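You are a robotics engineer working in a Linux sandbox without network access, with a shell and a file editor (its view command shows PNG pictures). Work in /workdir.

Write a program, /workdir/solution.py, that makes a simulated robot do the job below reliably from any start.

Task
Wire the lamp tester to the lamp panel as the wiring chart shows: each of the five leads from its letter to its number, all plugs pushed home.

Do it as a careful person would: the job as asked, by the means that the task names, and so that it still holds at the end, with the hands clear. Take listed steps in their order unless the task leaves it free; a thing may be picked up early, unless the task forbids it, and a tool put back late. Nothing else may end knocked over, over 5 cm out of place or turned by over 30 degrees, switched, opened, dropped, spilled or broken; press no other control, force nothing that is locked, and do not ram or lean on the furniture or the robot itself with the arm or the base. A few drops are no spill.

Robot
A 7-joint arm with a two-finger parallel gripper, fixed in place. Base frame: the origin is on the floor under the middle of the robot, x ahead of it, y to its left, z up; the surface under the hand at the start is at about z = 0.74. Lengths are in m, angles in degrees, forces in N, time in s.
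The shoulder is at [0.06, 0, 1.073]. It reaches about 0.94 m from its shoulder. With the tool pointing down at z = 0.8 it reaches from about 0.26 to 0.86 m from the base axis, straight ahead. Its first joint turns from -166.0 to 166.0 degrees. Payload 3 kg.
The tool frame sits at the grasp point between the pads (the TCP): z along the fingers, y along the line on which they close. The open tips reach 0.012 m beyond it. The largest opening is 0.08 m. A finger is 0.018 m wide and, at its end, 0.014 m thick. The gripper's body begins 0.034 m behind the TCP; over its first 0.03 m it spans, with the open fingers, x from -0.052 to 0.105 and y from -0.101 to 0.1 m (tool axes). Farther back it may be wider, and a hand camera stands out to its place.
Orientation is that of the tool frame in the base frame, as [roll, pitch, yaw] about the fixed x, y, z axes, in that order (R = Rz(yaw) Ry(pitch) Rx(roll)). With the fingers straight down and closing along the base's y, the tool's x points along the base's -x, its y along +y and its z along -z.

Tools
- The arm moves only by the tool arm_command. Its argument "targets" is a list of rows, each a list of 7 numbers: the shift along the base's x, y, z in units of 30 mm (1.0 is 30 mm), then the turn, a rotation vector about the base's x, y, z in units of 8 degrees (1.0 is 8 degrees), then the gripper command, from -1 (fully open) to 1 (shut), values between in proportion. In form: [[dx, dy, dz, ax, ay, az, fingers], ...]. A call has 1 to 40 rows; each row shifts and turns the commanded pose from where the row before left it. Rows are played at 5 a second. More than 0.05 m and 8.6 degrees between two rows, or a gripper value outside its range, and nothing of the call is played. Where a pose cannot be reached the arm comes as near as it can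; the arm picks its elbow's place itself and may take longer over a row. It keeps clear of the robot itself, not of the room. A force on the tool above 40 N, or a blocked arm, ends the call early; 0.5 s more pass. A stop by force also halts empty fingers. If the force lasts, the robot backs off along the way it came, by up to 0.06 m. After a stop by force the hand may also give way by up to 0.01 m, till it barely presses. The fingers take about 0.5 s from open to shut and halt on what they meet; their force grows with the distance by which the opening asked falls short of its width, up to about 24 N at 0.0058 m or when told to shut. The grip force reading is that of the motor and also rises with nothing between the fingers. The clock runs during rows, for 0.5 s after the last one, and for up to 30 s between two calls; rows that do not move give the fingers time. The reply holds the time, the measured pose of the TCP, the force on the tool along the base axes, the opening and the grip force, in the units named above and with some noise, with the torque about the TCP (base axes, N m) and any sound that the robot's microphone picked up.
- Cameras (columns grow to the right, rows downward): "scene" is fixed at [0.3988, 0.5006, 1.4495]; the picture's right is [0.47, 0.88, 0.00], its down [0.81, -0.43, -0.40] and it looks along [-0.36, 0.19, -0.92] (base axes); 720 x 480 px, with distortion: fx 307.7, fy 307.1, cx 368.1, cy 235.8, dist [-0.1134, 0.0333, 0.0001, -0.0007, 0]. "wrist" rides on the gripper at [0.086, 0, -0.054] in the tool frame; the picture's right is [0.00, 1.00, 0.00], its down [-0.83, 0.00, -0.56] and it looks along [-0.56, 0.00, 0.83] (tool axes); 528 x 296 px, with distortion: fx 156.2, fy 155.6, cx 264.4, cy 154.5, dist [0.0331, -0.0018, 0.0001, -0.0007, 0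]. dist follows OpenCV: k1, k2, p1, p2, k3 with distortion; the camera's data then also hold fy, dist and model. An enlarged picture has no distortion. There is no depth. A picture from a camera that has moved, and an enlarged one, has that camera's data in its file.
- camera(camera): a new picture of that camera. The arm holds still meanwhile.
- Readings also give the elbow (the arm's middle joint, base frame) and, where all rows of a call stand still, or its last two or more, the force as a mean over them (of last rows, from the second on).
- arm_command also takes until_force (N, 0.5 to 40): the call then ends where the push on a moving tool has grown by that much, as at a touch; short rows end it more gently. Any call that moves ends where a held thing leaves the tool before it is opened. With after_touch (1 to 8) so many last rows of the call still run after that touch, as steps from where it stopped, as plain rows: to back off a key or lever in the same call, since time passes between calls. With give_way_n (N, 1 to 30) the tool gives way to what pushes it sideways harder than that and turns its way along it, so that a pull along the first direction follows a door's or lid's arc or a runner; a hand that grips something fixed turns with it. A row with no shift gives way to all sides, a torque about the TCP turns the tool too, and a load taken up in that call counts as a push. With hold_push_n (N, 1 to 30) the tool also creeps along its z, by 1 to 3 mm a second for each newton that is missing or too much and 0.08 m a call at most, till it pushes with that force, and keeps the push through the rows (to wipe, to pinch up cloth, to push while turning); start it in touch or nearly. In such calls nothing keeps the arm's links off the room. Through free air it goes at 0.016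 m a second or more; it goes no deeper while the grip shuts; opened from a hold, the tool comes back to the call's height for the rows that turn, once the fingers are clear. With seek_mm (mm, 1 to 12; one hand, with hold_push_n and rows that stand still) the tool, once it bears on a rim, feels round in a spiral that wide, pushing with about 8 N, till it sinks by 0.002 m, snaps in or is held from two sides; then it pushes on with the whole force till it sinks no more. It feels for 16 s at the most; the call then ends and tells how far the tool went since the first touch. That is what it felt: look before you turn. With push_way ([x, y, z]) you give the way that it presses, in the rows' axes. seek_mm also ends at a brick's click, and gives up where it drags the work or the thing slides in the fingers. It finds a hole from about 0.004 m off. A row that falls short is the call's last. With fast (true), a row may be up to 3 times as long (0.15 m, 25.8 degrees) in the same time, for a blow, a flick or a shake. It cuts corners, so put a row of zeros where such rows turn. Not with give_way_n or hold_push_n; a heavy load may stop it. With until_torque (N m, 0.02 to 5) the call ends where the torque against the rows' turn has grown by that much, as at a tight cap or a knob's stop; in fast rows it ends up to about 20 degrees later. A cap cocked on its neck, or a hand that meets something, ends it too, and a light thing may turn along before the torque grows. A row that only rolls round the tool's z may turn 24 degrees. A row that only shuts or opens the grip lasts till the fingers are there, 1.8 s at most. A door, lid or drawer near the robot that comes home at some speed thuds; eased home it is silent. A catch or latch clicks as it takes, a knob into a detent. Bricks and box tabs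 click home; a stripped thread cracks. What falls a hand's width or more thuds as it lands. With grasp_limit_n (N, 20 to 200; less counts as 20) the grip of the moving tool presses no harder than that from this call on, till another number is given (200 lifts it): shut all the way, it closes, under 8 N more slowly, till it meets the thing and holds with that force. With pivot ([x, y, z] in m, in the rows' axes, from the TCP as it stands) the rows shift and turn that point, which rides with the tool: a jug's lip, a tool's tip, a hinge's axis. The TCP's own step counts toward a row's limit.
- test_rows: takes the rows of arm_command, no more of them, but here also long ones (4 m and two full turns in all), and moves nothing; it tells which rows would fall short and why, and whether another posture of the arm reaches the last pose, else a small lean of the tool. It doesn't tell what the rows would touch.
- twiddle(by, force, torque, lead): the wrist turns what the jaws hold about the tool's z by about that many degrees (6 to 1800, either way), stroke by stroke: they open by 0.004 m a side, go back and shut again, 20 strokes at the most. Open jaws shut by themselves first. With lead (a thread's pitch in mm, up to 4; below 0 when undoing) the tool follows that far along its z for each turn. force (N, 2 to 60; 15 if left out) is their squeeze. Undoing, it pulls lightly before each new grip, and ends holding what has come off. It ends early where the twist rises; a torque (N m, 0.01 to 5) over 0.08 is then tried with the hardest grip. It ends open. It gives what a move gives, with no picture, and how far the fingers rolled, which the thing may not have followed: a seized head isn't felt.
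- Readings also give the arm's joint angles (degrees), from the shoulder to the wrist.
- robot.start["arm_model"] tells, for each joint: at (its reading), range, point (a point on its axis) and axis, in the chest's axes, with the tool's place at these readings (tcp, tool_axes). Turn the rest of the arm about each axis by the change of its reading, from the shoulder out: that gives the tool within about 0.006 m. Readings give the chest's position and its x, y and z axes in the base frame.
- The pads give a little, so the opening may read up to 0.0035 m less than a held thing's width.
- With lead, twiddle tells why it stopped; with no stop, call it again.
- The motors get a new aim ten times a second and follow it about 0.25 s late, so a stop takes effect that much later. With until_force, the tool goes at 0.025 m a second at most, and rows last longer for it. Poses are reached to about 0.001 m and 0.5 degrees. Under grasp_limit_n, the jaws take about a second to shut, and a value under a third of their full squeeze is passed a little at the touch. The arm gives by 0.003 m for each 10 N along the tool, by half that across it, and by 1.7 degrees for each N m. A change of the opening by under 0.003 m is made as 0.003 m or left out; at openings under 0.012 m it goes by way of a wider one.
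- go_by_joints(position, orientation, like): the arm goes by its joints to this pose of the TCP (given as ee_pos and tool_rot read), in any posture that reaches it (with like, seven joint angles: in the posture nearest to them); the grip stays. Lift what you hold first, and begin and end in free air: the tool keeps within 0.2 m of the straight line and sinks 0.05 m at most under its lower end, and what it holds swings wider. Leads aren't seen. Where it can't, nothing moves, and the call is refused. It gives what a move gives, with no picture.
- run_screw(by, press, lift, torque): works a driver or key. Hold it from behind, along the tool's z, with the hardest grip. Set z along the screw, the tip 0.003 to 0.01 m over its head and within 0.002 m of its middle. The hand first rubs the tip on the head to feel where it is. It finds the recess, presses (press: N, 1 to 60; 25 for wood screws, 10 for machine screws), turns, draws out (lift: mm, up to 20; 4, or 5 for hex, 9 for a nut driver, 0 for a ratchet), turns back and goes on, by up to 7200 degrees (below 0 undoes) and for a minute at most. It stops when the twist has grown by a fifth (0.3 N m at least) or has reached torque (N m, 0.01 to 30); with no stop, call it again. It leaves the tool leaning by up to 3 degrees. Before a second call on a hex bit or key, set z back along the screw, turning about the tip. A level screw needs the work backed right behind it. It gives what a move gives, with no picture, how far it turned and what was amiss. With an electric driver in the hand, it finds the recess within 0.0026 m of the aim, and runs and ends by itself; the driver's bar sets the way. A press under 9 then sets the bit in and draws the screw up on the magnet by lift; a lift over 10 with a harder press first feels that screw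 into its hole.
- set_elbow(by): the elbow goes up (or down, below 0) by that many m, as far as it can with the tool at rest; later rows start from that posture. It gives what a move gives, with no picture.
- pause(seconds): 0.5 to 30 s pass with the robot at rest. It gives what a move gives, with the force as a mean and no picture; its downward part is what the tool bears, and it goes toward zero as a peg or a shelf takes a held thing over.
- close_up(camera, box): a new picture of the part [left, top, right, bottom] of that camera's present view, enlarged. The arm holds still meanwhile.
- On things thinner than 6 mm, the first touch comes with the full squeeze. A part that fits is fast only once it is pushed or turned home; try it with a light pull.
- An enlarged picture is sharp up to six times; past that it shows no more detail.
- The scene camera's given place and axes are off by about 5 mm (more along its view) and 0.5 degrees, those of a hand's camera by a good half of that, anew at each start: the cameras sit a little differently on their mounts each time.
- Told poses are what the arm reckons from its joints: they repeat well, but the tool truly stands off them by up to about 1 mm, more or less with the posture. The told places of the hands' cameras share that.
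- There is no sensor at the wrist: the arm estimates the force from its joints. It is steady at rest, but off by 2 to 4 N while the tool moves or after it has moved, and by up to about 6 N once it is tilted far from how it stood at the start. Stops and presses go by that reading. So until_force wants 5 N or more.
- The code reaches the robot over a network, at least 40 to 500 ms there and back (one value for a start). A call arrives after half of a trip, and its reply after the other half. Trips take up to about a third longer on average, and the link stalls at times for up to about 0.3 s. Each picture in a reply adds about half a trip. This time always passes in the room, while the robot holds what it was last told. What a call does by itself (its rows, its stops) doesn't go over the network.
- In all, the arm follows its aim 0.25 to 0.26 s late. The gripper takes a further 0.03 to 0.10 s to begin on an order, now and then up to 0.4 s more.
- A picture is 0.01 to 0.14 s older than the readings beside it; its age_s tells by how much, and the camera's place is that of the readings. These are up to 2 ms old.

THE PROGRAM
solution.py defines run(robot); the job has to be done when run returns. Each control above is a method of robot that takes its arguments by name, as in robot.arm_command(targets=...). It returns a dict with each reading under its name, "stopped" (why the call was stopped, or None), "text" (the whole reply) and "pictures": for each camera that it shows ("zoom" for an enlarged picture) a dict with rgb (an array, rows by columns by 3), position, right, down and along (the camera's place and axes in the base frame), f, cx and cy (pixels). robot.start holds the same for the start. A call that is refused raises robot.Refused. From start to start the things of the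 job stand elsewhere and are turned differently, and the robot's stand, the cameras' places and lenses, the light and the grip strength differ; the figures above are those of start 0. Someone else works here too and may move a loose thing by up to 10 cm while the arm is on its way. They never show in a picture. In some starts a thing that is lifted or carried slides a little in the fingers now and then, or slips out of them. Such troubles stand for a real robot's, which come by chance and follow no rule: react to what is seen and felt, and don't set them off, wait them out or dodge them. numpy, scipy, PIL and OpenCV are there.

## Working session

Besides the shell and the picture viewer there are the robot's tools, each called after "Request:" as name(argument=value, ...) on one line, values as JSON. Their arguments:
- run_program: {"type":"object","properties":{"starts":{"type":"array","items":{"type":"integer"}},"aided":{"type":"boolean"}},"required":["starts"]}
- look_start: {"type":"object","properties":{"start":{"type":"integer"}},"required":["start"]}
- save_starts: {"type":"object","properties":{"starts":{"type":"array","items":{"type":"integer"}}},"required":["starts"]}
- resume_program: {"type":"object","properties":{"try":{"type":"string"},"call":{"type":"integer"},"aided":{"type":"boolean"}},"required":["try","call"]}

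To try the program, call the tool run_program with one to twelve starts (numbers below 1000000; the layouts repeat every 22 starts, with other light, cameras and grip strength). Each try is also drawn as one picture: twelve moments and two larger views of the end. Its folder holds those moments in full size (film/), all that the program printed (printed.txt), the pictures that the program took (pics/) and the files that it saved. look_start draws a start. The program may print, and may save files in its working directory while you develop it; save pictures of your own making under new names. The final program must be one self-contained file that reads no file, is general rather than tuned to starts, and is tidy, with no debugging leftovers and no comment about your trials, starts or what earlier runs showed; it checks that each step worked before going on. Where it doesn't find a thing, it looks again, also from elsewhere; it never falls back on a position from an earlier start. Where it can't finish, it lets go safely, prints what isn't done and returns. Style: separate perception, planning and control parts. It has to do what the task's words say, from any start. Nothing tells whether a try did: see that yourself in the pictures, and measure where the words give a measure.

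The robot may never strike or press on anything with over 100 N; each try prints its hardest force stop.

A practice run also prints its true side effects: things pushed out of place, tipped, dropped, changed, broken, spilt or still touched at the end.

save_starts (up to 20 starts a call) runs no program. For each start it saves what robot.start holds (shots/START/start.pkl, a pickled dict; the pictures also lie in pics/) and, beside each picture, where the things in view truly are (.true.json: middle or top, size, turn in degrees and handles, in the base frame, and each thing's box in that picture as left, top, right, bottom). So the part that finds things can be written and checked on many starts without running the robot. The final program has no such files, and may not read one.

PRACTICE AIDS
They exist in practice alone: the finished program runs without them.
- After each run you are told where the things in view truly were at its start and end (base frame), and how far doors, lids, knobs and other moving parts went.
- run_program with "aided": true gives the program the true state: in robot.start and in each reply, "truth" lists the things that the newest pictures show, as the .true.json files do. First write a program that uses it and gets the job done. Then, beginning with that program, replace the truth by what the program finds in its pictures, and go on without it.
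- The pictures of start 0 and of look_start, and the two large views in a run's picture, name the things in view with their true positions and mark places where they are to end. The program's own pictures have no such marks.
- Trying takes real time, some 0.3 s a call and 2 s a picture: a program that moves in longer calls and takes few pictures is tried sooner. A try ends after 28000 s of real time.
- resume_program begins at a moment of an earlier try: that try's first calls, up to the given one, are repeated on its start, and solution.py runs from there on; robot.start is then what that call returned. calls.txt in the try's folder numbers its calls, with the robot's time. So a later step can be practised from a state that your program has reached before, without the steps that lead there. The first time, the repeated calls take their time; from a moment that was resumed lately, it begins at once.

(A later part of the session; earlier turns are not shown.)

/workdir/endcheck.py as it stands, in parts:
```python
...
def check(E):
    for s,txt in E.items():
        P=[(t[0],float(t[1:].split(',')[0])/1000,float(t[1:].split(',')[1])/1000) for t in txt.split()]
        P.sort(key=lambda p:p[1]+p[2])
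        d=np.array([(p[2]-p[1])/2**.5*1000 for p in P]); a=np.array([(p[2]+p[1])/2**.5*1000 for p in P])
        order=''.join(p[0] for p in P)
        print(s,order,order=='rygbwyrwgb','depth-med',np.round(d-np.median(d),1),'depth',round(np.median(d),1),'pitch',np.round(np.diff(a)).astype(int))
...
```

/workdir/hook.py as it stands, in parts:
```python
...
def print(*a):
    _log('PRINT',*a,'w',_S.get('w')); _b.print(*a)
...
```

Request:
run_program(starts=[321,322,323,324,325,326,327,328,329,330,331], aided=false)

```text
start 321: the program ran to its end; ended at 641 s after 366 calls; force stops 0; side effects: none; picture: runs/054_start321/film.png
truly, at the start (base frame, m): green lead middle [0.279, 0.302, 0.743]; green plug middle [0.18, 0.382, 0.746], turned -139.0 degrees; green plug middle [0.213, 0.411, 0.746], turned -139.0 degrees; white lead middle [0.349, 0.445, 0.743]; white plug middle [0.224, 0.466, 0.746], turned -111.0 degrees; white plug middle [0.239, 0.507, 0.746], turned -111.0 degrees; red lead middle [0.408, 0.411, 0.744]; red plug middle [0.314, 0.498, 0.746], turned -142.0 degrees; red plug middle [0.354, 0.524, 0.746], turned -138.0 degrees; blue lead middle [0.489, 0.539, 0.743]; blue plug middle [0.364, 0.568, 0.746], turned -120.0 degrees; blue plug middle [0.385, 0.609, 0.746], turned -104.0 degrees; yellow lead middle [0.512, 0.571, 0.744]; yellow plug middle [0.443, 0.677, 0.746], turned -157.0 degrees; yellow plug middle [0.483, 0.695, 0.746], turned -156.0 degrees
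truly, at the end (base frame, m): green lead middle [0.339, 0.534, 0.769]; green plug middle [0.357, 0.698, 0.78], turned -135.0 degrees; green plug middle [0.171, 0.511, 0.78], turned 46.0 degrees; white lead middle [0.362, 0.535, 0.758]; white plug middle [0.224, 0.565, 0.78], turned -135.0 degrees; white plug middle [0.33, 0.671, 0.78], turned -135.0 degrees; red lead middle [0.28, 0.475, 0.763]; red plug middle [0.117, 0.457, 0.78], turned -135.0 degrees; red plug middle [0.304, 0.644, 0.78], turned -135.0 degrees; blue lead middle [0.358, 0.556, 0.767]; blue plug middle [0.384, 0.725, 0.78], turned -135.0 degrees; blue plug middle [0.197, 0.538, 0.78], turned 45.0 degrees; yellow lead middle [0.294, 0.471, 0.76]; yellow plug middle [0.144, 0.484, 0.78], turned -135.0 degrees; yellow plug middle [0.277, 0.617, 0.78], turned -135.0 degrees; brake washer middle [0.559, 0.707, 0.744], turned 45.0 degrees
All five leads are plugged in as the chart shows.

start 322: the program ran to its end; ended at 751 s after 391 calls; force stops 0; side effects: none; picture: runs/054_start322/film.png
truly, at the start (base frame, m): green lead middle [0.263, 0.411, 0.743]; green plug middle [0.185, 0.511, 0.746], turned -152.0 degrees; green plug middle [0.224, 0.532, 0.746], turned -152.0 degrees; white lead middle [0.362, 0.516, 0.743]; white plug middle [0.297, 0.625, 0.746], turned -159.0 degrees; white plug middle [0.338, 0.641, 0.746], turned -159.0 degrees; red lead middle [0.466, 0.449, 0.743]; red plug middle [0.364, 0.525, 0.746], turned -135.0 degrees; red plug middle [0.395, 0.555, 0.746], turned -136.0 degrees; blue lead middle [0.521, 0.49, 0.743]; blue plug middle [0.429, 0.578, 0.746], turned -143.0 degrees; blue plug middle [0.464, 0.604, 0.746], turned -143.0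 degrees; yellow lead middle [0.552, 0.668, 0.743]; yellow plug middle [0.434, 0.714, 0.746], turned -122.0 degrees; yellow plug middle [0.457, 0.752, 0.746], turned -122.0 degrees
truly, at the end (base frame, m): green lead middle [0.371, 0.569, 0.76]; green plug middle [0.206, 0.546, 0.78], turned -135.0 degrees; green plug middle [0.393, 0.733, 0.779], turned -134.0 degrees; white lead middle [0.391, 0.566, 0.756]; white plug middle [0.26, 0.6, 0.78], turned -135.0 degrees; white plug middle [0.366, 0.706, 0.78], turned -135.0 degrees; red lead middle [0.312, 0.512, 0.759]; red plug middle [0.339, 0.679, 0.78], turned -135.0 degrees; red plug middle [0.152, 0.493, 0.78], turned 45.0 degrees; blue lead middle [0.401, 0.595, 0.762]; blue plug middle [0.233, 0.573, 0.78], turned -135.0 degrees; blue plug middle [0.42, 0.76, 0.78], turned -134.0 degrees; yellow lead middle [0.324, 0.504, 0.762]; yellow plug middle [0.312, 0.653, 0.78], turned -134.0 degrees; yellow plug middle [0.179, 0.52, 0.78], turned 45.0 degrees; brake washer middle [0.594, 0.742, 0.744], turned 45.0 degrees
Trying again: the fingers met something beside the white plug.
All five leads are plugged in as the chart shows.

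start 323: the program ran to its end; ended at 670 s after 377 calls; force stops 0; side effects: none; picture: runs/054_start323/film.png
truly, at the start (base frame, m): green lead middle [0.312, 0.364, 0.743]; green plug middle [0.202, 0.427, 0.746], turned -130.0 degrees; green plug middle [0.23, 0.461, 0.746], turned -130.0 degrees; white lead middle [0.375, 0.45, 0.743]; white plug middle [0.254, 0.498, 0.746], turned -112.0 degrees; white plug middle [0.284, 0.529, 0.746], turned -119.0 degrees; red lead middle [0.438, 0.485, 0.743]; red plug middle [0.338, 0.563, 0.746], turned -132.0 degrees; red plug middle [0.371, 0.591, 0.746], turned -145.0 degrees; blue lead middle [0.506, 0.477, 0.743]; blue plug middle [0.436, 0.579, 0.746], turned -157.0 degrees; blue plug middle [0.473, 0.603, 0.746], turned -156.0 degrees; yellow lead middle [0.606, 0.602, 0.743]; yellow plug middle [0.488, 0.649, 0.746], turned -122.0 degrees; yellow plug middle [0.512, 0.686, 0.746], turned -122.0 degrees
truly, at the end (base frame, m): green lead middle [0.369, 0.566, 0.775]; green plug middle [0.393, 0.733, 0.78], turned -135.0 degrees; green plug middle [0.206, 0.546, 0.78], turned 45.0 degrees; white lead middle [0.395, 0.569, 0.761]; white plug middle [0.366, 0.706, 0.78], turned -135.0 degrees; white plug middle [0.26, 0.6, 0.78], turned 45.0 degrees; red lead middle [0.31, 0.511, 0.758]; red plug middle [0.339, 0.679, 0.78], turned -135.0 degrees; red plug middle [0.152, 0.493, 0.78], turned 45.0 degrees; blue lead middle [0.401, 0.593, 0.767]; blue plug middle [0.233, 0.573, 0.78], turned -135.0 degrees; blue plug middle [0.42, 0.76, 0.78], turned -135.0 degrees; yellow lead middle [0.322, 0.503, 0.765]; yellow plug middle [0.312, 0.652, 0.78], turned -135.0 degrees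; yellow plug middle [0.179, 0.52, 0.78], turned 45.0 degrees; brake washer middle [0.594, 0.742, 0.744], turned 45.0 degrees
All five leads are plugged in as the chart shows.

start 324: the program ran to its end; ended at 858 s after 403 calls; force stops 0; side effects: none; picture: runs/054_start324/film.png
truly, at the start (base frame, m): green lead middle [0.383, 0.34, 0.743]; green plug middle [0.284, 0.42, 0.746], turned -139.0 degrees; green plug middle [0.318, 0.449, 0.746], turned -138.0 degrees; white lead middle [0.386, 0.409, 0.743]; white plug middle [0.315, 0.514, 0.746], turned -156.0 degrees; white plug middle [0.355, 0.531, 0.746], turned -156.0 degrees; red lead middle [0.511, 0.518, 0.743]; red plug middle [0.396, 0.567, 0.746], turned -124.0 degrees; red plug middle [0.418, 0.606, 0.746], turned -121.0 degrees; blue lead middle [0.576, 0.485, 0.743]; blue plug middle [0.493, 0.58, 0.746], turned -146.0 degrees; blue plug middle [0.534, 0.606, 0.746], turned -148.0 degrees; yellow lead middle [0.558, 0.588, 0.744]; yellow plug middle [0.455, 0.659, 0.746], turned -137.0 degrees; yellow plug middle [0.484, 0.693, 0.746], turned -140.0 degrees
truly, at the end (base frame, m): green lead middle [0.441, 0.566, 0.766]; green plug middle [0.464, 0.733, 0.78], turned 46.0 degrees; green plug middle [0.277, 0.547, 0.78], turned 46.0 degrees; white lead middle [0.445, 0.559, 0.759]; white plug middle [0.437, 0.706, 0.78], turned -134.0 degrees; white plug middle [0.33, 0.6, 0.78], turned 45.0 degrees; red lead middle [0.386, 0.513, 0.77]; red plug middle [0.223, 0.493, 0.78], turned -134.0 degrees; red plug middle [0.41, 0.679, 0.78], turned -135.0 degrees; blue lead middle [0.467, 0.597, 0.757]; blue plug middle [0.49, 0.76, 0.78], turned -135.0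 degrees; blue plug middle [0.304, 0.573, 0.78], turned 45.0 degrees; yellow lead middle [0.409, 0.519, 0.762]; yellow plug middle [0.25, 0.52, 0.78], turned -135.0 degrees; yellow plug middle [0.383, 0.653, 0.78], turned -135.0 degrees; brake washer middle [0.665, 0.742, 0.744], turned 45.0 degrees
All five leads are plugged in as the chart shows.

start 325: the program ran to its end; ended at 798 s after 403 calls; force stops 0; side effects: none; picture: runs/054_start325/film.png
truly, at the start (base frame, m): green lead middle [0.307, 0.337, 0.743]; green plug middle [0.208, 0.416, 0.746], turned -138.0 degrees; green plug middle [0.241, 0.445, 0.746], turned -138.0 degrees; white lead middle [0.374, 0.382, 0.743]; white plug middle [0.281, 0.468, 0.746], turned -143.0 degrees; white plug middle [0.316, 0.494, 0.746], turned -143.0 degrees; red lead middle [0.527, 0.463, 0.743]; red plug middle [0.401, 0.479, 0.746], turned -107.0 degrees; red plug middle [0.415, 0.521, 0.746], turned -107.0 degrees; blue lead middle [0.475, 0.502, 0.745]; blue plug middle [0.39, 0.6, 0.746], turned -163.0 degrees; blue plug middle [0.432, 0.613, 0.746], turned -163.0 degrees; yellow lead middle [0.605, 0.617, 0.743]; yellow plug middle [0.512, 0.703, 0.746], turned -143.0 degrees; yellow plug middle [0.547, 0.729, 0.746], turned -143.0 degrees; wiring chart middle [0.131, 0.786, 0.873], turned 49.0 degrees
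truly, at the end (base frame, m): green lead middle [0.401, 0.53, 0.765]; green plug middle [0.428, 0.698, 0.78], turned -135.0 degrees; green plug middle [0.241, 0.511, 0.78], turned 45.0 degrees; white lead middle [0.417, 0.526, 0.763]; white plug middle [0.401, 0.671, 0.78], turned -135.0 degrees; white plug middle [0.295, 0.565, 0.78], turned 45.0 degrees; red lead middle [0.362, 0.492, 0.761]; red plug middle [0.188, 0.457, 0.78], turned -135.0 degrees; red plug middle [0.374, 0.644, 0.78], turned -135.0 degrees; blue lead middle [0.44, 0.566, 0.76]; blue plug middle [0.268, 0.538, 0.78], turned -135.0 degrees; blue plug middle [0.455, 0.725, 0.78], turned -135.0 degrees; yellow lead middle [0.359, 0.468, 0.763]; yellow plug middle [0.347, 0.617, 0.78], turned -135.0 degrees; yellow plug middle [0.214, 0.484, 0.78], turned 45.0 degrees; brake washer middle [0.63, 0.708, 0.744], turned 46.0 degrees
All five leads are plugged in as the chart shows.

start 326: the program ran to its end; ended at 735 s after 371 calls; force stops 0; side effects: none; picture: runs/054_start326/film.png
truly, at the start (base frame, m): green lead middle [0.176, 0.343, 0.743]; green plug middle [0.071, 0.414, 0.746], turned -134.0 degrees; green plug middle [0.101, 0.445, 0.746], turned -134.0 degrees; white lead middle [0.254, 0.388, 0.743]; white plug middle [0.157, 0.469, 0.746], turned -140.0 degrees; white plug middle [0.19, 0.498, 0.746], turned -140.0 degrees; red lead middle [0.26, 0.503, 0.743]; red plug middle [0.168, 0.59, 0.746], turned -143.0 degrees; red plug middle [0.203, 0.616, 0.746], turned -143.0 degrees; blue lead middle [0.406, 0.542, 0.743]; blue plug middle [0.289, 0.591, 0.746], turned -122.0 degrees; blue plug middle [0.313, 0.628, 0.746], turned -122.0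 degrees; yellow lead middle [0.354, 0.594, 0.743]; yellow plug middle [0.234, 0.651, 0.746], turned -126.0 degrees; yellow plug middle [0.27, 0.679, 0.746], turned -117.0 degrees; wiring chart middle [-0.042, 0.82, 0.873], turned 40.0 degrees
truly, at the end (base frame, m): green lead middle [0.231, 0.567, 0.768]; green plug middle [0.251, 0.733, 0.78], turned -134.0 degrees; green plug middle [0.064, 0.546, 0.78], turned 45.0 degrees; white lead middle [0.258, 0.573, 0.759]; white plug middle [0.118, 0.6, 0.78], turned -134.0 degrees; white plug middle [0.224, 0.706, 0.78], turned -135.0 degrees; red lead middle [0.174, 0.514, 0.761]; red plug middle [0.197, 0.679, 0.78], turned -135.0 degrees; red plug middle [0.011, 0.493, 0.78], turned 46.0 degrees; blue lead middle [0.259, 0.595, 0.76]; blue plug middle [0.091, 0.573, 0.78], turned -134.0 degrees; blue plug middle [0.278, 0.76, 0.78], turned -135.0 degrees; yellow lead middle [0.187, 0.507, 0.758]; yellow plug middle [0.038, 0.52, 0.78], turned -135.0 degrees; yellow plug middle [0.171, 0.653, 0.78], turned -135.0 degrees; brake washer middle [0.452, 0.743, 0.744], turned 45.0 degrees
All five leads are plugged in as the chart shows.

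start 327: the program ran to its end; ended at 649 s after 356 calls; force stops 1, the hardest at 40 N; side effects: none; picture: runs/054_start327/film.png
truly, at the start (base frame, m): green lead middle [0.288, 0.278, 0.743]; green plug middle [0.168, 0.32, 0.746], turned -119.0 degrees; green plug middle [0.19, 0.358, 0.746], turned -119.0 degrees; white lead middle [0.267, 0.372, 0.743]; white plug middle [0.153, 0.428, 0.746], turned -126.0 degrees; white plug middle [0.179, 0.463, 0.746], turned -126.0 degrees; red lead middle [0.364, 0.311, 0.743]; red plug middle [0.259, 0.382, 0.746], turned -134.0 degrees; red plug middle [0.29, 0.414, 0.746], turned -134.0 degrees; blue lead middle [0.381, 0.49, 0.743]; blue plug middle [0.277, 0.563, 0.746], turned -135.0 degrees; blue plug middle [0.308, 0.594, 0.746], turned -135.0 degrees; yellow lead middle [0.501, 0.522, 0.743]; yellow plug middle [0.419, 0.619, 0.746], turned -150.0 degrees; yellow plug middle [0.457, 0.641, 0.746], turned -150.0 degrees
truly, at the end (base frame, m): green lead middle [0.293, 0.495, 0.763]; green plug middle [0.322, 0.662, 0.779], turned -135.0 degrees; green plug middle [0.135, 0.476, 0.78], turned 45.0 degrees; white lead middle [0.303, 0.488, 0.765]; white plug middle [0.295, 0.635, 0.78], turned -135.0 degrees; white plug middle [0.189, 0.529, 0.78], turned 45.0 degrees; red lead middle [0.254, 0.449, 0.76]; red plug middle [0.082, 0.422, 0.779], turned -135.0 degrees; red plug middle [0.268, 0.609, 0.78], turned -135.0 degrees; blue lead middle [0.325, 0.522, 0.759]; blue plug middle [0.349, 0.689, 0.78], turned -135.0 degrees; blue plug middle [0.162, 0.503, 0.78], turned 45.0 degrees; yellow lead middle [0.268, 0.45, 0.762]; yellow plug middle [0.108, 0.449, 0.78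], turned -135.0 degrees; yellow plug middle [0.241, 0.582, 0.78], turned -135.0 degrees; brake washer middle [0.523, 0.672, 0.744], turned 46.0 degrees
All five leads are plugged in as the chart shows.

start 328: the program ran to its end; ended at 704 s after 370 calls; force stops 0; side effects: none; picture: runs/054_start328/film.png
truly, at the start (base frame, m): green lead middle [0.286, 0.346, 0.743]; green plug middle [0.192, 0.431, 0.746], turned -142.0 degrees; green plug middle [0.227, 0.458, 0.746], turned -142.0 degrees; white lead middle [0.395, 0.413, 0.744]; white plug middle [0.277, 0.463, 0.746], turned -122.0 degrees; white plug middle [0.303, 0.496, 0.746], turned -129.0 degrees; red lead middle [0.386, 0.477, 0.743]; red plug middle [0.309, 0.578, 0.746], turned -153.0 degrees; red plug middle [0.349, 0.598, 0.746], turned -152.0 degrees; blue lead middle [0.505, 0.597, 0.743]; blue plug middle [0.385, 0.638, 0.746], turned -119.0 degrees; blue plug middle [0.406, 0.677, 0.746], turned -119.0 degrees; yellow lead middle [0.597, 0.609, 0.743]; yellow plug middle [0.488, 0.675, 0.746], turned -131.0 degrees; yellow plug middle [0.517, 0.708, 0.746], turned -131.0 degrees
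truly, at the end (base frame, m): green lead middle [0.371, 0.566, 0.769]; green plug middle [0.393, 0.733, 0.78], turned -134.0 degrees; green plug middle [0.206, 0.546, 0.78], turned 45.0 degrees; white lead middle [0.399, 0.573, 0.759]; white plug middle [0.26, 0.6, 0.78], turned -135.0 degrees; white plug middle [0.366, 0.706, 0.78], turned -135.0 degrees; red lead middle [0.317, 0.515, 0.76]; red plug middle [0.339, 0.679, 0.78], turned -135.0 degrees; red plug middle [0.152, 0.493, 0.78], turned 45.0 degrees; blue lead middle [0.401, 0.595, 0.759]; blue plug middle [0.233, 0.573, 0.78], turned -135.0 degrees; blue plug middle [0.42, 0.76, 0.78], turned -135.0 degrees; yellow lead middle [0.324, 0.503, 0.763]; yellow plug middle [0.312, 0.653, 0.78], turned -135.0 degrees; yellow plug middle [0.179, 0.52, 0.78], turned 45.0 degrees; brake washer middle [0.594, 0.742, 0.744], turned 45.0 degrees
All five leads are plugged in as the chart shows.

start 329: the program ran to its end; ended at 722 s after 383 calls; force stops 0; side effects: none; picture: runs/054_start329/film.png
truly, at the start (base frame, m): green lead middle [0.246, 0.375, 0.743]; green plug middle [0.135, 0.433, 0.746], turned -127.0 degrees; green plug middle [0.158, 0.468, 0.746], turned -131.0 degrees; white lead middle [0.205, 0.457, 0.743]; white plug middle [0.119, 0.55, 0.746], turned -146.0 degrees; white plug middle [0.156, 0.574, 0.746], turned -148.0 degrees; red lead middle [0.327, 0.423, 0.743]; red plug middle [0.221, 0.492, 0.746], turned -131.0 degrees; red plug middle [0.248, 0.521, 0.746], turned -138.0 degrees; blue lead middle [0.303, 0.533, 0.743]; blue plug middle [0.209, 0.618, 0.746], turned -142.0 degrees; blue plug middle [0.243, 0.645, 0.746], turned -142.0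 degrees; yellow lead middle [0.405, 0.611, 0.743]; yellow plug middle [0.344, 0.722, 0.746], turned -161.0 degrees; yellow plug middle [0.386, 0.736, 0.746], turned -161.0 degrees
truly, at the end (base frame, m): green lead middle [0.263, 0.604, 0.761]; green plug middle [0.286, 0.768, 0.78], turned -135.0 degrees; green plug middle [0.1, 0.582, 0.78], turned 45.0 degrees; white lead middle [0.289, 0.604, 0.76]; white plug middle [0.26, 0.742, 0.78], turned -135.0 degrees; white plug middle [0.153, 0.636, 0.78], turned -137.0 degrees; red lead middle [0.211, 0.55, 0.759]; red plug middle [0.233, 0.715, 0.78], turned -135.0 degrees; red plug middle [0.046, 0.528, 0.78], turned 45.0 degrees; blue lead middle [0.29, 0.629, 0.758]; blue plug middle [0.313, 0.795, 0.78], turned -135.0 degrees; blue plug middle [0.127, 0.609, 0.78], turned 45.0 degrees; yellow lead middle [0.224, 0.543, 0.759]; yellow plug middle [0.073, 0.555, 0.78], turned -135.0 degrees; yellow plug middle [0.206, 0.688, 0.78], turned -135.0 degrees; brake washer middle [0.488, 0.778, 0.744], turned 45.0 degrees
All five leads are plugged in as the chart shows.

start 330: the program ran to its end; ended at 678 s after 361 calls; force stops 0; side effects: none; picture: runs/054_start330/film.png
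truly, at the start (base frame, m): green lead middle [0.232, 0.332, 0.743]; green plug middle [0.131, 0.408, 0.746], turned -135.0 degrees; green plug middle [0.163, 0.438, 0.746], turned -144.0 degrees; white lead middle [0.312, 0.333, 0.743]; white plug middle [0.229, 0.43, 0.746], turned -149.0 degrees; white plug middle [0.277, 0.455, 0.746], turned -151.0 degrees; red lead middle [0.298, 0.432, 0.743]; red plug middle [0.222, 0.534, 0.746], turned -153.0 degrees; red plug middle [0.261, 0.554, 0.746], turned -154.0 degrees; blue lead middle [0.442, 0.532, 0.743]; blue plug middle [0.332, 0.594, 0.746], turned -130.0 degrees; blue plug middle [0.36, 0.628, 0.746], turned -130.0 degrees; yellow lead middle [0.53, 0.599, 0.743]; yellow plug middle [0.429, 0.655, 0.746], turned -109.0 degrees; yellow plug middle [0.443, 0.696, 0.746], turned -109.0 degrees
truly, at the end (base frame, m): green lead middle [0.336, 0.531, 0.769]; green plug middle [0.357, 0.698, 0.78], turned -135.0 degrees; green plug middle [0.171, 0.511, 0.78], turned 45.0 degrees; white lead middle [0.357, 0.531, 0.763]; white plug middle [0.33, 0.671, 0.78], turned -135.0 degrees; white plug middle [0.224, 0.565, 0.78], turned 45.0 degrees; red lead middle [0.281, 0.475, 0.759]; red plug middle [0.117, 0.457, 0.78], turned -134.0 degrees; red plug middle [0.303, 0.644, 0.78], turned -135.0 degrees; blue lead middle [0.365, 0.559, 0.759]; blue plug middle [0.197, 0.538, 0.78], turned -135.0 degrees; blue plug middle [0.384, 0.725, 0.78], turned -135.0 degrees; yellow lead middle [0.281, 0.461, 0.76]; yellow plug middle [0.144, 0.484, 0.78], turned -135.0 degrees; yellow plug middle [0.277, 0.617, 0.78], turned -135.0 degrees; brake washer middle [0.558, 0.707, 0.744], turned 45.0 degrees
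All five leads are plugged in as the chart shows.

start 331: the program ran to its end; ended at 704 s after 381 calls; force stops 0; side effects: none; picture: runs/054_start331/film.png
truly, at the start (base frame, m): green lead middle [0.4, 0.357, 0.743]; green plug middle [0.286, 0.412, 0.746], turned -126.0 degrees; green plug middle [0.312, 0.448, 0.746], turned -126.0 degrees; white lead middle [0.464, 0.473, 0.743]; white plug middle [0.394, 0.578, 0.746], turned -157.0 degrees; white plug middle [0.435, 0.596, 0.746], turned -157.0 degrees; red lead middle [0.503, 0.35, 0.743]; red plug middle [0.416, 0.443, 0.746], turned -147.0 degrees; red plug middle [0.453, 0.467, 0.746], turned -147.0 degrees; blue lead middle [0.597, 0.447, 0.743]; blue plug middle [0.516, 0.545, 0.746], turned -150.0 degrees; blue plug middle [0.554, 0.566, 0.746], turned -150.0 degrees; yellow lead middle [0.61, 0.57, 0.743]; yellow plug middle [0.552, 0.683, 0.746], turned -163.0 degrees; yellow plug middle [0.594, 0.696, 0.746], turned -163.0 degrees
truly, at the end (base frame, m): green lead middle [0.475, 0.53, 0.772]; green plug middle [0.499, 0.698, 0.78], turned -135.0 degrees; green plug middle [0.312, 0.511, 0.78], turned 45.0 degrees; white lead middle [0.504, 0.536, 0.758]; white plug middle [0.366, 0.565, 0.78], turned -135.0 degrees; white plug middle [0.472, 0.671, 0.78], turned -135.0 degrees; red lead middle [0.421, 0.478, 0.758]; red plug middle [0.445, 0.644, 0.78], turned -135.0 degrees; red plug middle [0.258, 0.457, 0.779], turned 45.0 degrees; blue lead middle [0.501, 0.559, 0.758]; blue plug middle [0.525, 0.725, 0.78], turned -135.0 degrees; blue plug middle [0.339, 0.538, 0.78], turned 45.0 degrees; yellow lead middle [0.43, 0.467, 0.765]; yellow plug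 middle [0.418, 0.617, 0.78], turned -135.0 degrees; yellow plug middle [0.285, 0.484, 0.78], turned 45.0 degrees; brake washer middle [0.7, 0.707, 0.744], turned 45.0 degrees
All five leads are plugged in as the chart shows.
```

```bash
cd /workdir; python3 - <<'EOF'
from endcheck import check
check({321:"g357,698 g171,511 w224,565 w330,671 r117,457 r304,644 b384,725 b197,538 y144,484 y277,617",
322:"g206,546 g393,733 w260,600 w366,706 r339,679 r152,493 b233,573 b420,760 y312,653 y179,520",
323:"g393,733 g206,546 w366,706 w260,600 r339,679 r152,493 b233,573 b420,760 y312,652 y179,520",
324:"g464,733 g277,547 w437,706 w330,600 r223,493 r410,679 b490,760 b304,573 y250,520 y383,653",
325:"g428,698 g241,511 w401,671 w295,565 r188,457 r374,644 b268,538 b455,725 y347,617 y214,484",
326:"g251,733 g64,546 w118,600 w224,706 r197,679 r11,493 b91,573 b278,760 y38,520 y171,653",
327:"g322,662 g135,476 w295,635 w189,529 r82,422 r268,609 b349,689 b162,503 y108,449 y241,582",
328:"g393,733 g206,546 w260,600 w366,706 r339,679 r152,493 b233,573 b420,760 y312,653 y179,520",
329:"g286,768 g100,582 w260,742 w153,636 r233,715 r46,528 b313,795 b127,609 y73,555 y206,688",
330:"g357,698 g171,511 w330,671 w224,565 r117,457 r303,644 b197,538 b384,725 y144,484 y277,617",
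331:"g499,698 g312,511 w366,565 w472,671 r445,644 r258,457 b525,725 b339,538 y285,484 y418,617"})
EOF
cat > ends.py <<'EOF'
import cv2,glob,sys,numpy as np
L=[]
for d in sorted(glob.glob(f'/workdir/runs/{sys.argv[1]}_start*')):
    im=cv2.imread(d+'/film.png')[630:850,740:1160].copy()
    cv2.putText(im,d.split('start')[-1],(3,210),0,0.7,(0,0,0),2); L.append(im)
while len(L)%3: L.append(L[0]*0)
cv2.imwrite(f'/workdir/v/ends{sys.argv[1]}.png',np.vstack([np.hstack(L[i:i+3]) for i in range(0,len(L),3)]))
EOF
python3 ends.py 054
cat > timing.py <<'EOF'
import sys
for s in sys.argv[1:]:
    L=[l.split() for l in open(f'runs/{s}/calls.txt')]
    out=[];t0=0
    for l in L:
        n,t,k=int(l[0]),float(l[1]),l[3]
        tag={'arm_command':'','close_up':'Z','test_rows':'T','camera':'C'}[k]
        out.append((f'\n[{n}]' if tag=='T' and not out[-1].startswith(('\n','T')) else '')+(tag if tag else f'{t-t0:.1f}')); t0=t
    print(s,' '.join(out)); print()
EOF
python3 timing.py 054_start327
```

```text
321 rygbwyrwgb True depth-med [-0.4 -0.4 -0.4  0.4  0.4 -0.4 -0.4  0.4  0.4  0.4] depth 240.8 pitch [38 38 37 38 74 38 37 38 38]
322 rygbwyrwgb True depth-med [ 0.7  0.7  0.  -0.  -0.   0.7  0.  -0.  -0.   0. ] depth 240.4 pitch [38 37 38 38 74 37 38 38 38]
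323 rygbwyrwgb True depth-med [ 0.7  0.7  0.  -0.  -0.   0.   0.  -0.  -0.   0. ] depth 240.4 pitch [38 37 38 38 74 38 38 38 38]
324 rygbwyrwgb True depth-med [ 0.   0.   0.  -0.7  0.   0.  -0.7 -0.7 -0.7  0. ] depth 190.9 pitch [38 38 37 37 75 37 38 38 37]
325 rygbwyrwgb True depth-med [-0.7  0.   0.   0.  -0.   0.   0.   0.  -0.  -0. ] depth 190.9 pitch [37 38 38 38 74 38 38 38 38]
326 rygbwyrwgb True depth-med [0. 0. 0. 0. 0. 0. 0. 0. 0. 0.] depth 340.8 pitch [38 37 38 38 75 37 38 38 38]
327 rygbwyrwgb True depth-med [-0.4  0.4  0.4  0.4 -0.4  0.4  0.4 -0.4 -0.4 -0.4] depth 240.8 pitch [37 38 38 37 74 38 37 38 38]
328 rygbwyrwgb True depth-med [ 0.7  0.7  0.  -0.  -0.   0.7  0.  -0.  -0.   0. ] depth 240.4 pitch [38 37 38 38 74 37 38 38 38]
329 rygbwyrwgb True depth-med [ 0.   0.  -0.  -0.   0.7 -0.  -0.  -0.   0.   0. ] depth 340.8 pitch [38 38 38 37 74 38 38 37 38]
330 rygbwyrwgb True depth-med [-0.7 -0.7 -0.7  0.   0.  -0.7  0.   0.   0.   0. ] depth 241.1 pitch [38 38 37 38 74 37 38 38 38]
331 rygbwyrwgb True depth-med [ 0.   0.   0.   0.  -0.   0.   0.   0.  -0.   0.7] depth 140.7 pitch [38 38 38 38 74 38 38 38 37]
054_start327 4.6 0.8 Z 3.4 0.8 Z 1.9 0.8 Z 1.5 0.8 Z 3.0 1.5 Z 1.9 0.8 Z 1.7 0.8 Z 2.2 0.8 Z 1.4 2.8 0.8 Z 6.4 0.8 Z 
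[32]T 1.8 1.1 1.0 1.0 1.0 1.8 1.0 0.8 Z 5.8 15.6 4.0 4.4 3.4 5.6 0.8 Z 2.5 1.0 1.0 1.0 1.0 6.1 1.0 1.2 1.8 0.8 Z 3.1 0.8 Z 3.1 0.8 Z 
[67]T 3.0 1.0 1.8 1.0 0.8 Z 6.1 0.8 Z 2.2 1.0 5.8 1.0 1.2 1.5 0.8 Z 2.9 0.8 Z 6.6 0.8 Z 
[91]T 1.8 1.0 2.1 1.0 0.8 Z 5.5 15.5 4.0 4.4 3.4 5.6 0.8 Z 2.2 1.0 1.0 1.0 1.0 5.8 1.0 1.3 1.6 0.8 Z 2.9 0.8 Z 3.1 0.7 Z 
[123]T 2.6 0.9 1.1 1.0 1.0 1.8 1.0 0.8 Z 5.0 0.8 Z 2.3 1.0 1.0 5.8 1.7 1.2 1.6 0.8 Z 2.6 0.8 Z 4.6 0.8 Z 
[151]T 1.8 1.0 1.0 1.0 1.0 1.8 1.0 0.8 Z 5.9 15.5 4.0 4.4 3.4 5.6 0.8 Z 2.3 1.0 1.0 1.0 1.0 6.2 1.0 1.2 1.6 0.8 Z 2.7 0.8 Z 3.1 0.7 Z 
[186]T 2.4 1.0 1.0 1.0 1.8 1.0 0.9 Z 5.1 0.8 Z 2.3 1.0 1.0 1.0 1.2 5.8 1.6 1.2 1.6 0.8 Z 3.2 0.8 Z 4.6 0.8 Z 
[215]T 1.8 1.0 1.0 1.0 1.8 1.0 0.9 Z 6.5 15.5 3.8 4.4 3.4 5.6 0.9 Z 2.3 1.0 1.0 1.0 0.9 5.5 1.0 1.1 1.6 0.9 Z 2.8 0.8 Z 2.9 0.7 Z 
[249]T 2.6 1.0 1.8 1.0 0.8 Z 5.1 0.8 Z 2.2 1.1 5.8 1.1 1.1 1.8 0.7 Z 2.8 0.8 Z 3.8 0.8 Z 
[273]T 1.8 1.0 1.0 1.0 1.0 1.8 1.0 0.8 Z 5.5 15.5 7.4 4.4 3.4 5.7 0.8 Z 2.1 1.0 5.9 1.0 1.2 1.6 0.9 Z 2.6 0.8 Z 3.6 0.7 Z 
[305]T 2.8 1.1 1.8 1.0 0.8 Z 5.2 0.8 Z 2.2 1.0 1.0 1.0 1.0 5.5 1.3 1.2 1.6 0.8 Z 1.6 0.8 Z 1.7 0.8 Z 1.6 0.8 Z 1.6 0.8 Z 1.6 0.8 Z 1.8 0.8 Z 1.6 0.8 Z 1.6 0.8 Z 1.6 0.8 Z 1.6 0.8 Z 3.0
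```

View /workdir/v/ends054.png

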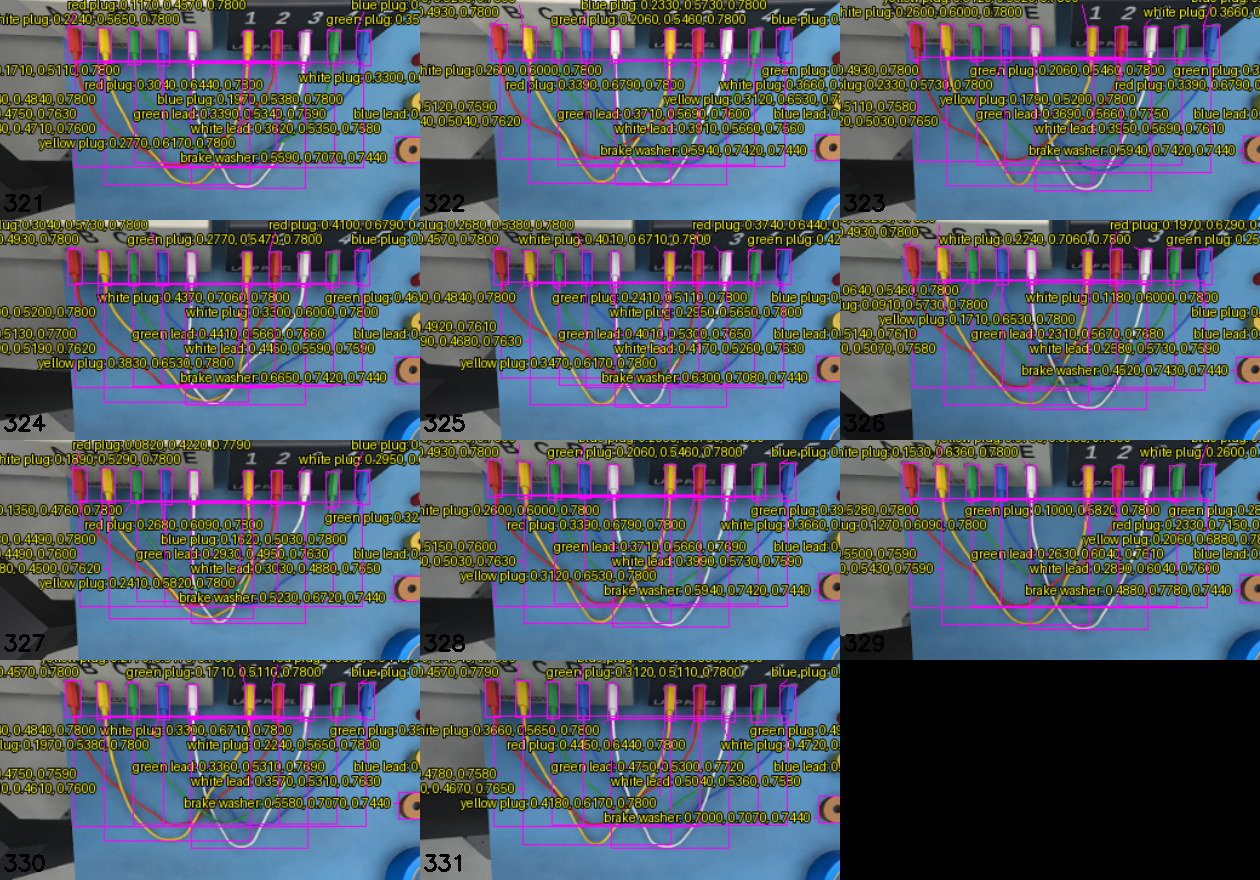

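```bash
cd /workdir; md5sum solution.py lib.py; wc -l solution.py; ls; cat endcheck.py; cat ends.py
```

```text
fb237eadd932db9b8270f387ccb72114  solution.py
fb237eadd932db9b8270f387ccb72114  lib.py
2081 solution.py
base.py
cam.py
dbg_tail.py
dev.py
dev2.py
dev3.py
e1.py
e2.py
e3.py
e4.py
e5.py
e6.py
e7.py
ed.py
endcheck.py
ends.py
ev.py
exp1.py
final_22.py
hook.py
lg.sh
lg2.sh
lg3.sh
lib.py
lint.py
mk.sh
mont.py
pics
runs
shots
sol_keep.py
solution.py
src
src_015
src_019
src_022
src_023
src_025
src_028
src_030
src_037
src_054
start0
t1.py
t10.py
t11.py
t12.py
t13.py
t14.py
t15.py
t16.py
t17.py
t18.py
t19.py
t2.py
t20.py
t21.py
t22.py
t23.py
t24.py
t25.py
t26.py
t27.py
t28.py
t29.py
t3.py
t30.py
t31.py
t32.py
t33.py
t34.py
t35.py
t36.py
t4.py
t5.py
t6.py
t7.py
t8.py
t9.py
timing.py
v
viz.py
import numpy as np,sys
def check(E):
    for s,txt in E.items():
        P=[(t[0],float(t[1:].split(',')[0])/1000,float(t[1:].split(',')[1])/1000) for t in txt.split()]
        P.sort(key=lambda p:p[1]+p[2])
        d=np.array([(p[2]-p[1])/2**.5*1000 for p in P]); a=np.array([(p[2]+p[1])/2**.5*1000 for p in P])
        order=''.join(p[0] for p in P)
        print(s,order,order=='rygbwyrwgb','depth-med',np.round(d-np.median(d),1),'depth',round(np.median(d),1),'pitch',np.round(np.diff(a)).astype(int))
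if __name__=='__main__':
  check({200:"g357,698 g171,511 w224,565 w330,671 r117,457 r303,644 b198,538 b384,724 y144,484 y277,617",
  201:"g287,769 g100,582 w154,636 w260,742 r233,715 r46,528 b313,795 b127,609 y206,688 y73,555",
  202:"g428,698 g241,511 w295,565 w401,671 r188,457 r374,644 b268,538 b455,725 y347,617 y214,484",
  203:"g357,627 g171,440 w224,494 w331,600 r117,387 r304,573 b384,654 b198,467 y144,414 y277,546",
  204:"g287,698 g100,511 w260,671 w154,565 r46,457 r233,644 b313,725 b127,538 y206,617 y73,484",
  205:"g393,662 g206,476 w366,636 w260,529 r339,609 r152,422 b419,689 b233,503 y179,449 y312,582",
  206:"g322,733 g135,546 w189,600 w295,706 r82,493 r268,679 b162,573 b349,760 y241,652 y108,520",
  207:"g357,627 g170,440 w330,600 w224,494 r117,387 r303,573 b384,654 b197,467 y144,413 y277,546",
  208:"g277,476 g463,662 w436,635 w330,529 r410,609 r223,422 b490,689 b304,503 y250,449 y383,582",
  209:"g322,733 g135,546 w189,600 w295,706 r268,679 r81,493 b162,573 b349,760 y108,520 y241,652",
  210:"g357,698 g171,511 w330,671 w224,565 r117,457 r303,644 b198,538 b384,725 y144,484 y277,617"})
import cv2,glob,sys,numpy as np
L=[]
for d in sorted(glob.glob(f'/workdir/runs/{sys.argv[1]}_start*')):
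    im=cv2.imread(d+'/film.png')[630:850,740:1160].copy()
    cv2.putText(im,d.split('start')[-1],(3,210),0,0.7,(0,0,0),2); L.append(im)
while len(L)%3: L.append(L[0]*0)
cv2.imwrite(f'/workdir/v/ends{sys.argv[1]}.png',np.vstack([np.hstack(L[i:i+3]) for i in range(0,len(L),3)]))
```

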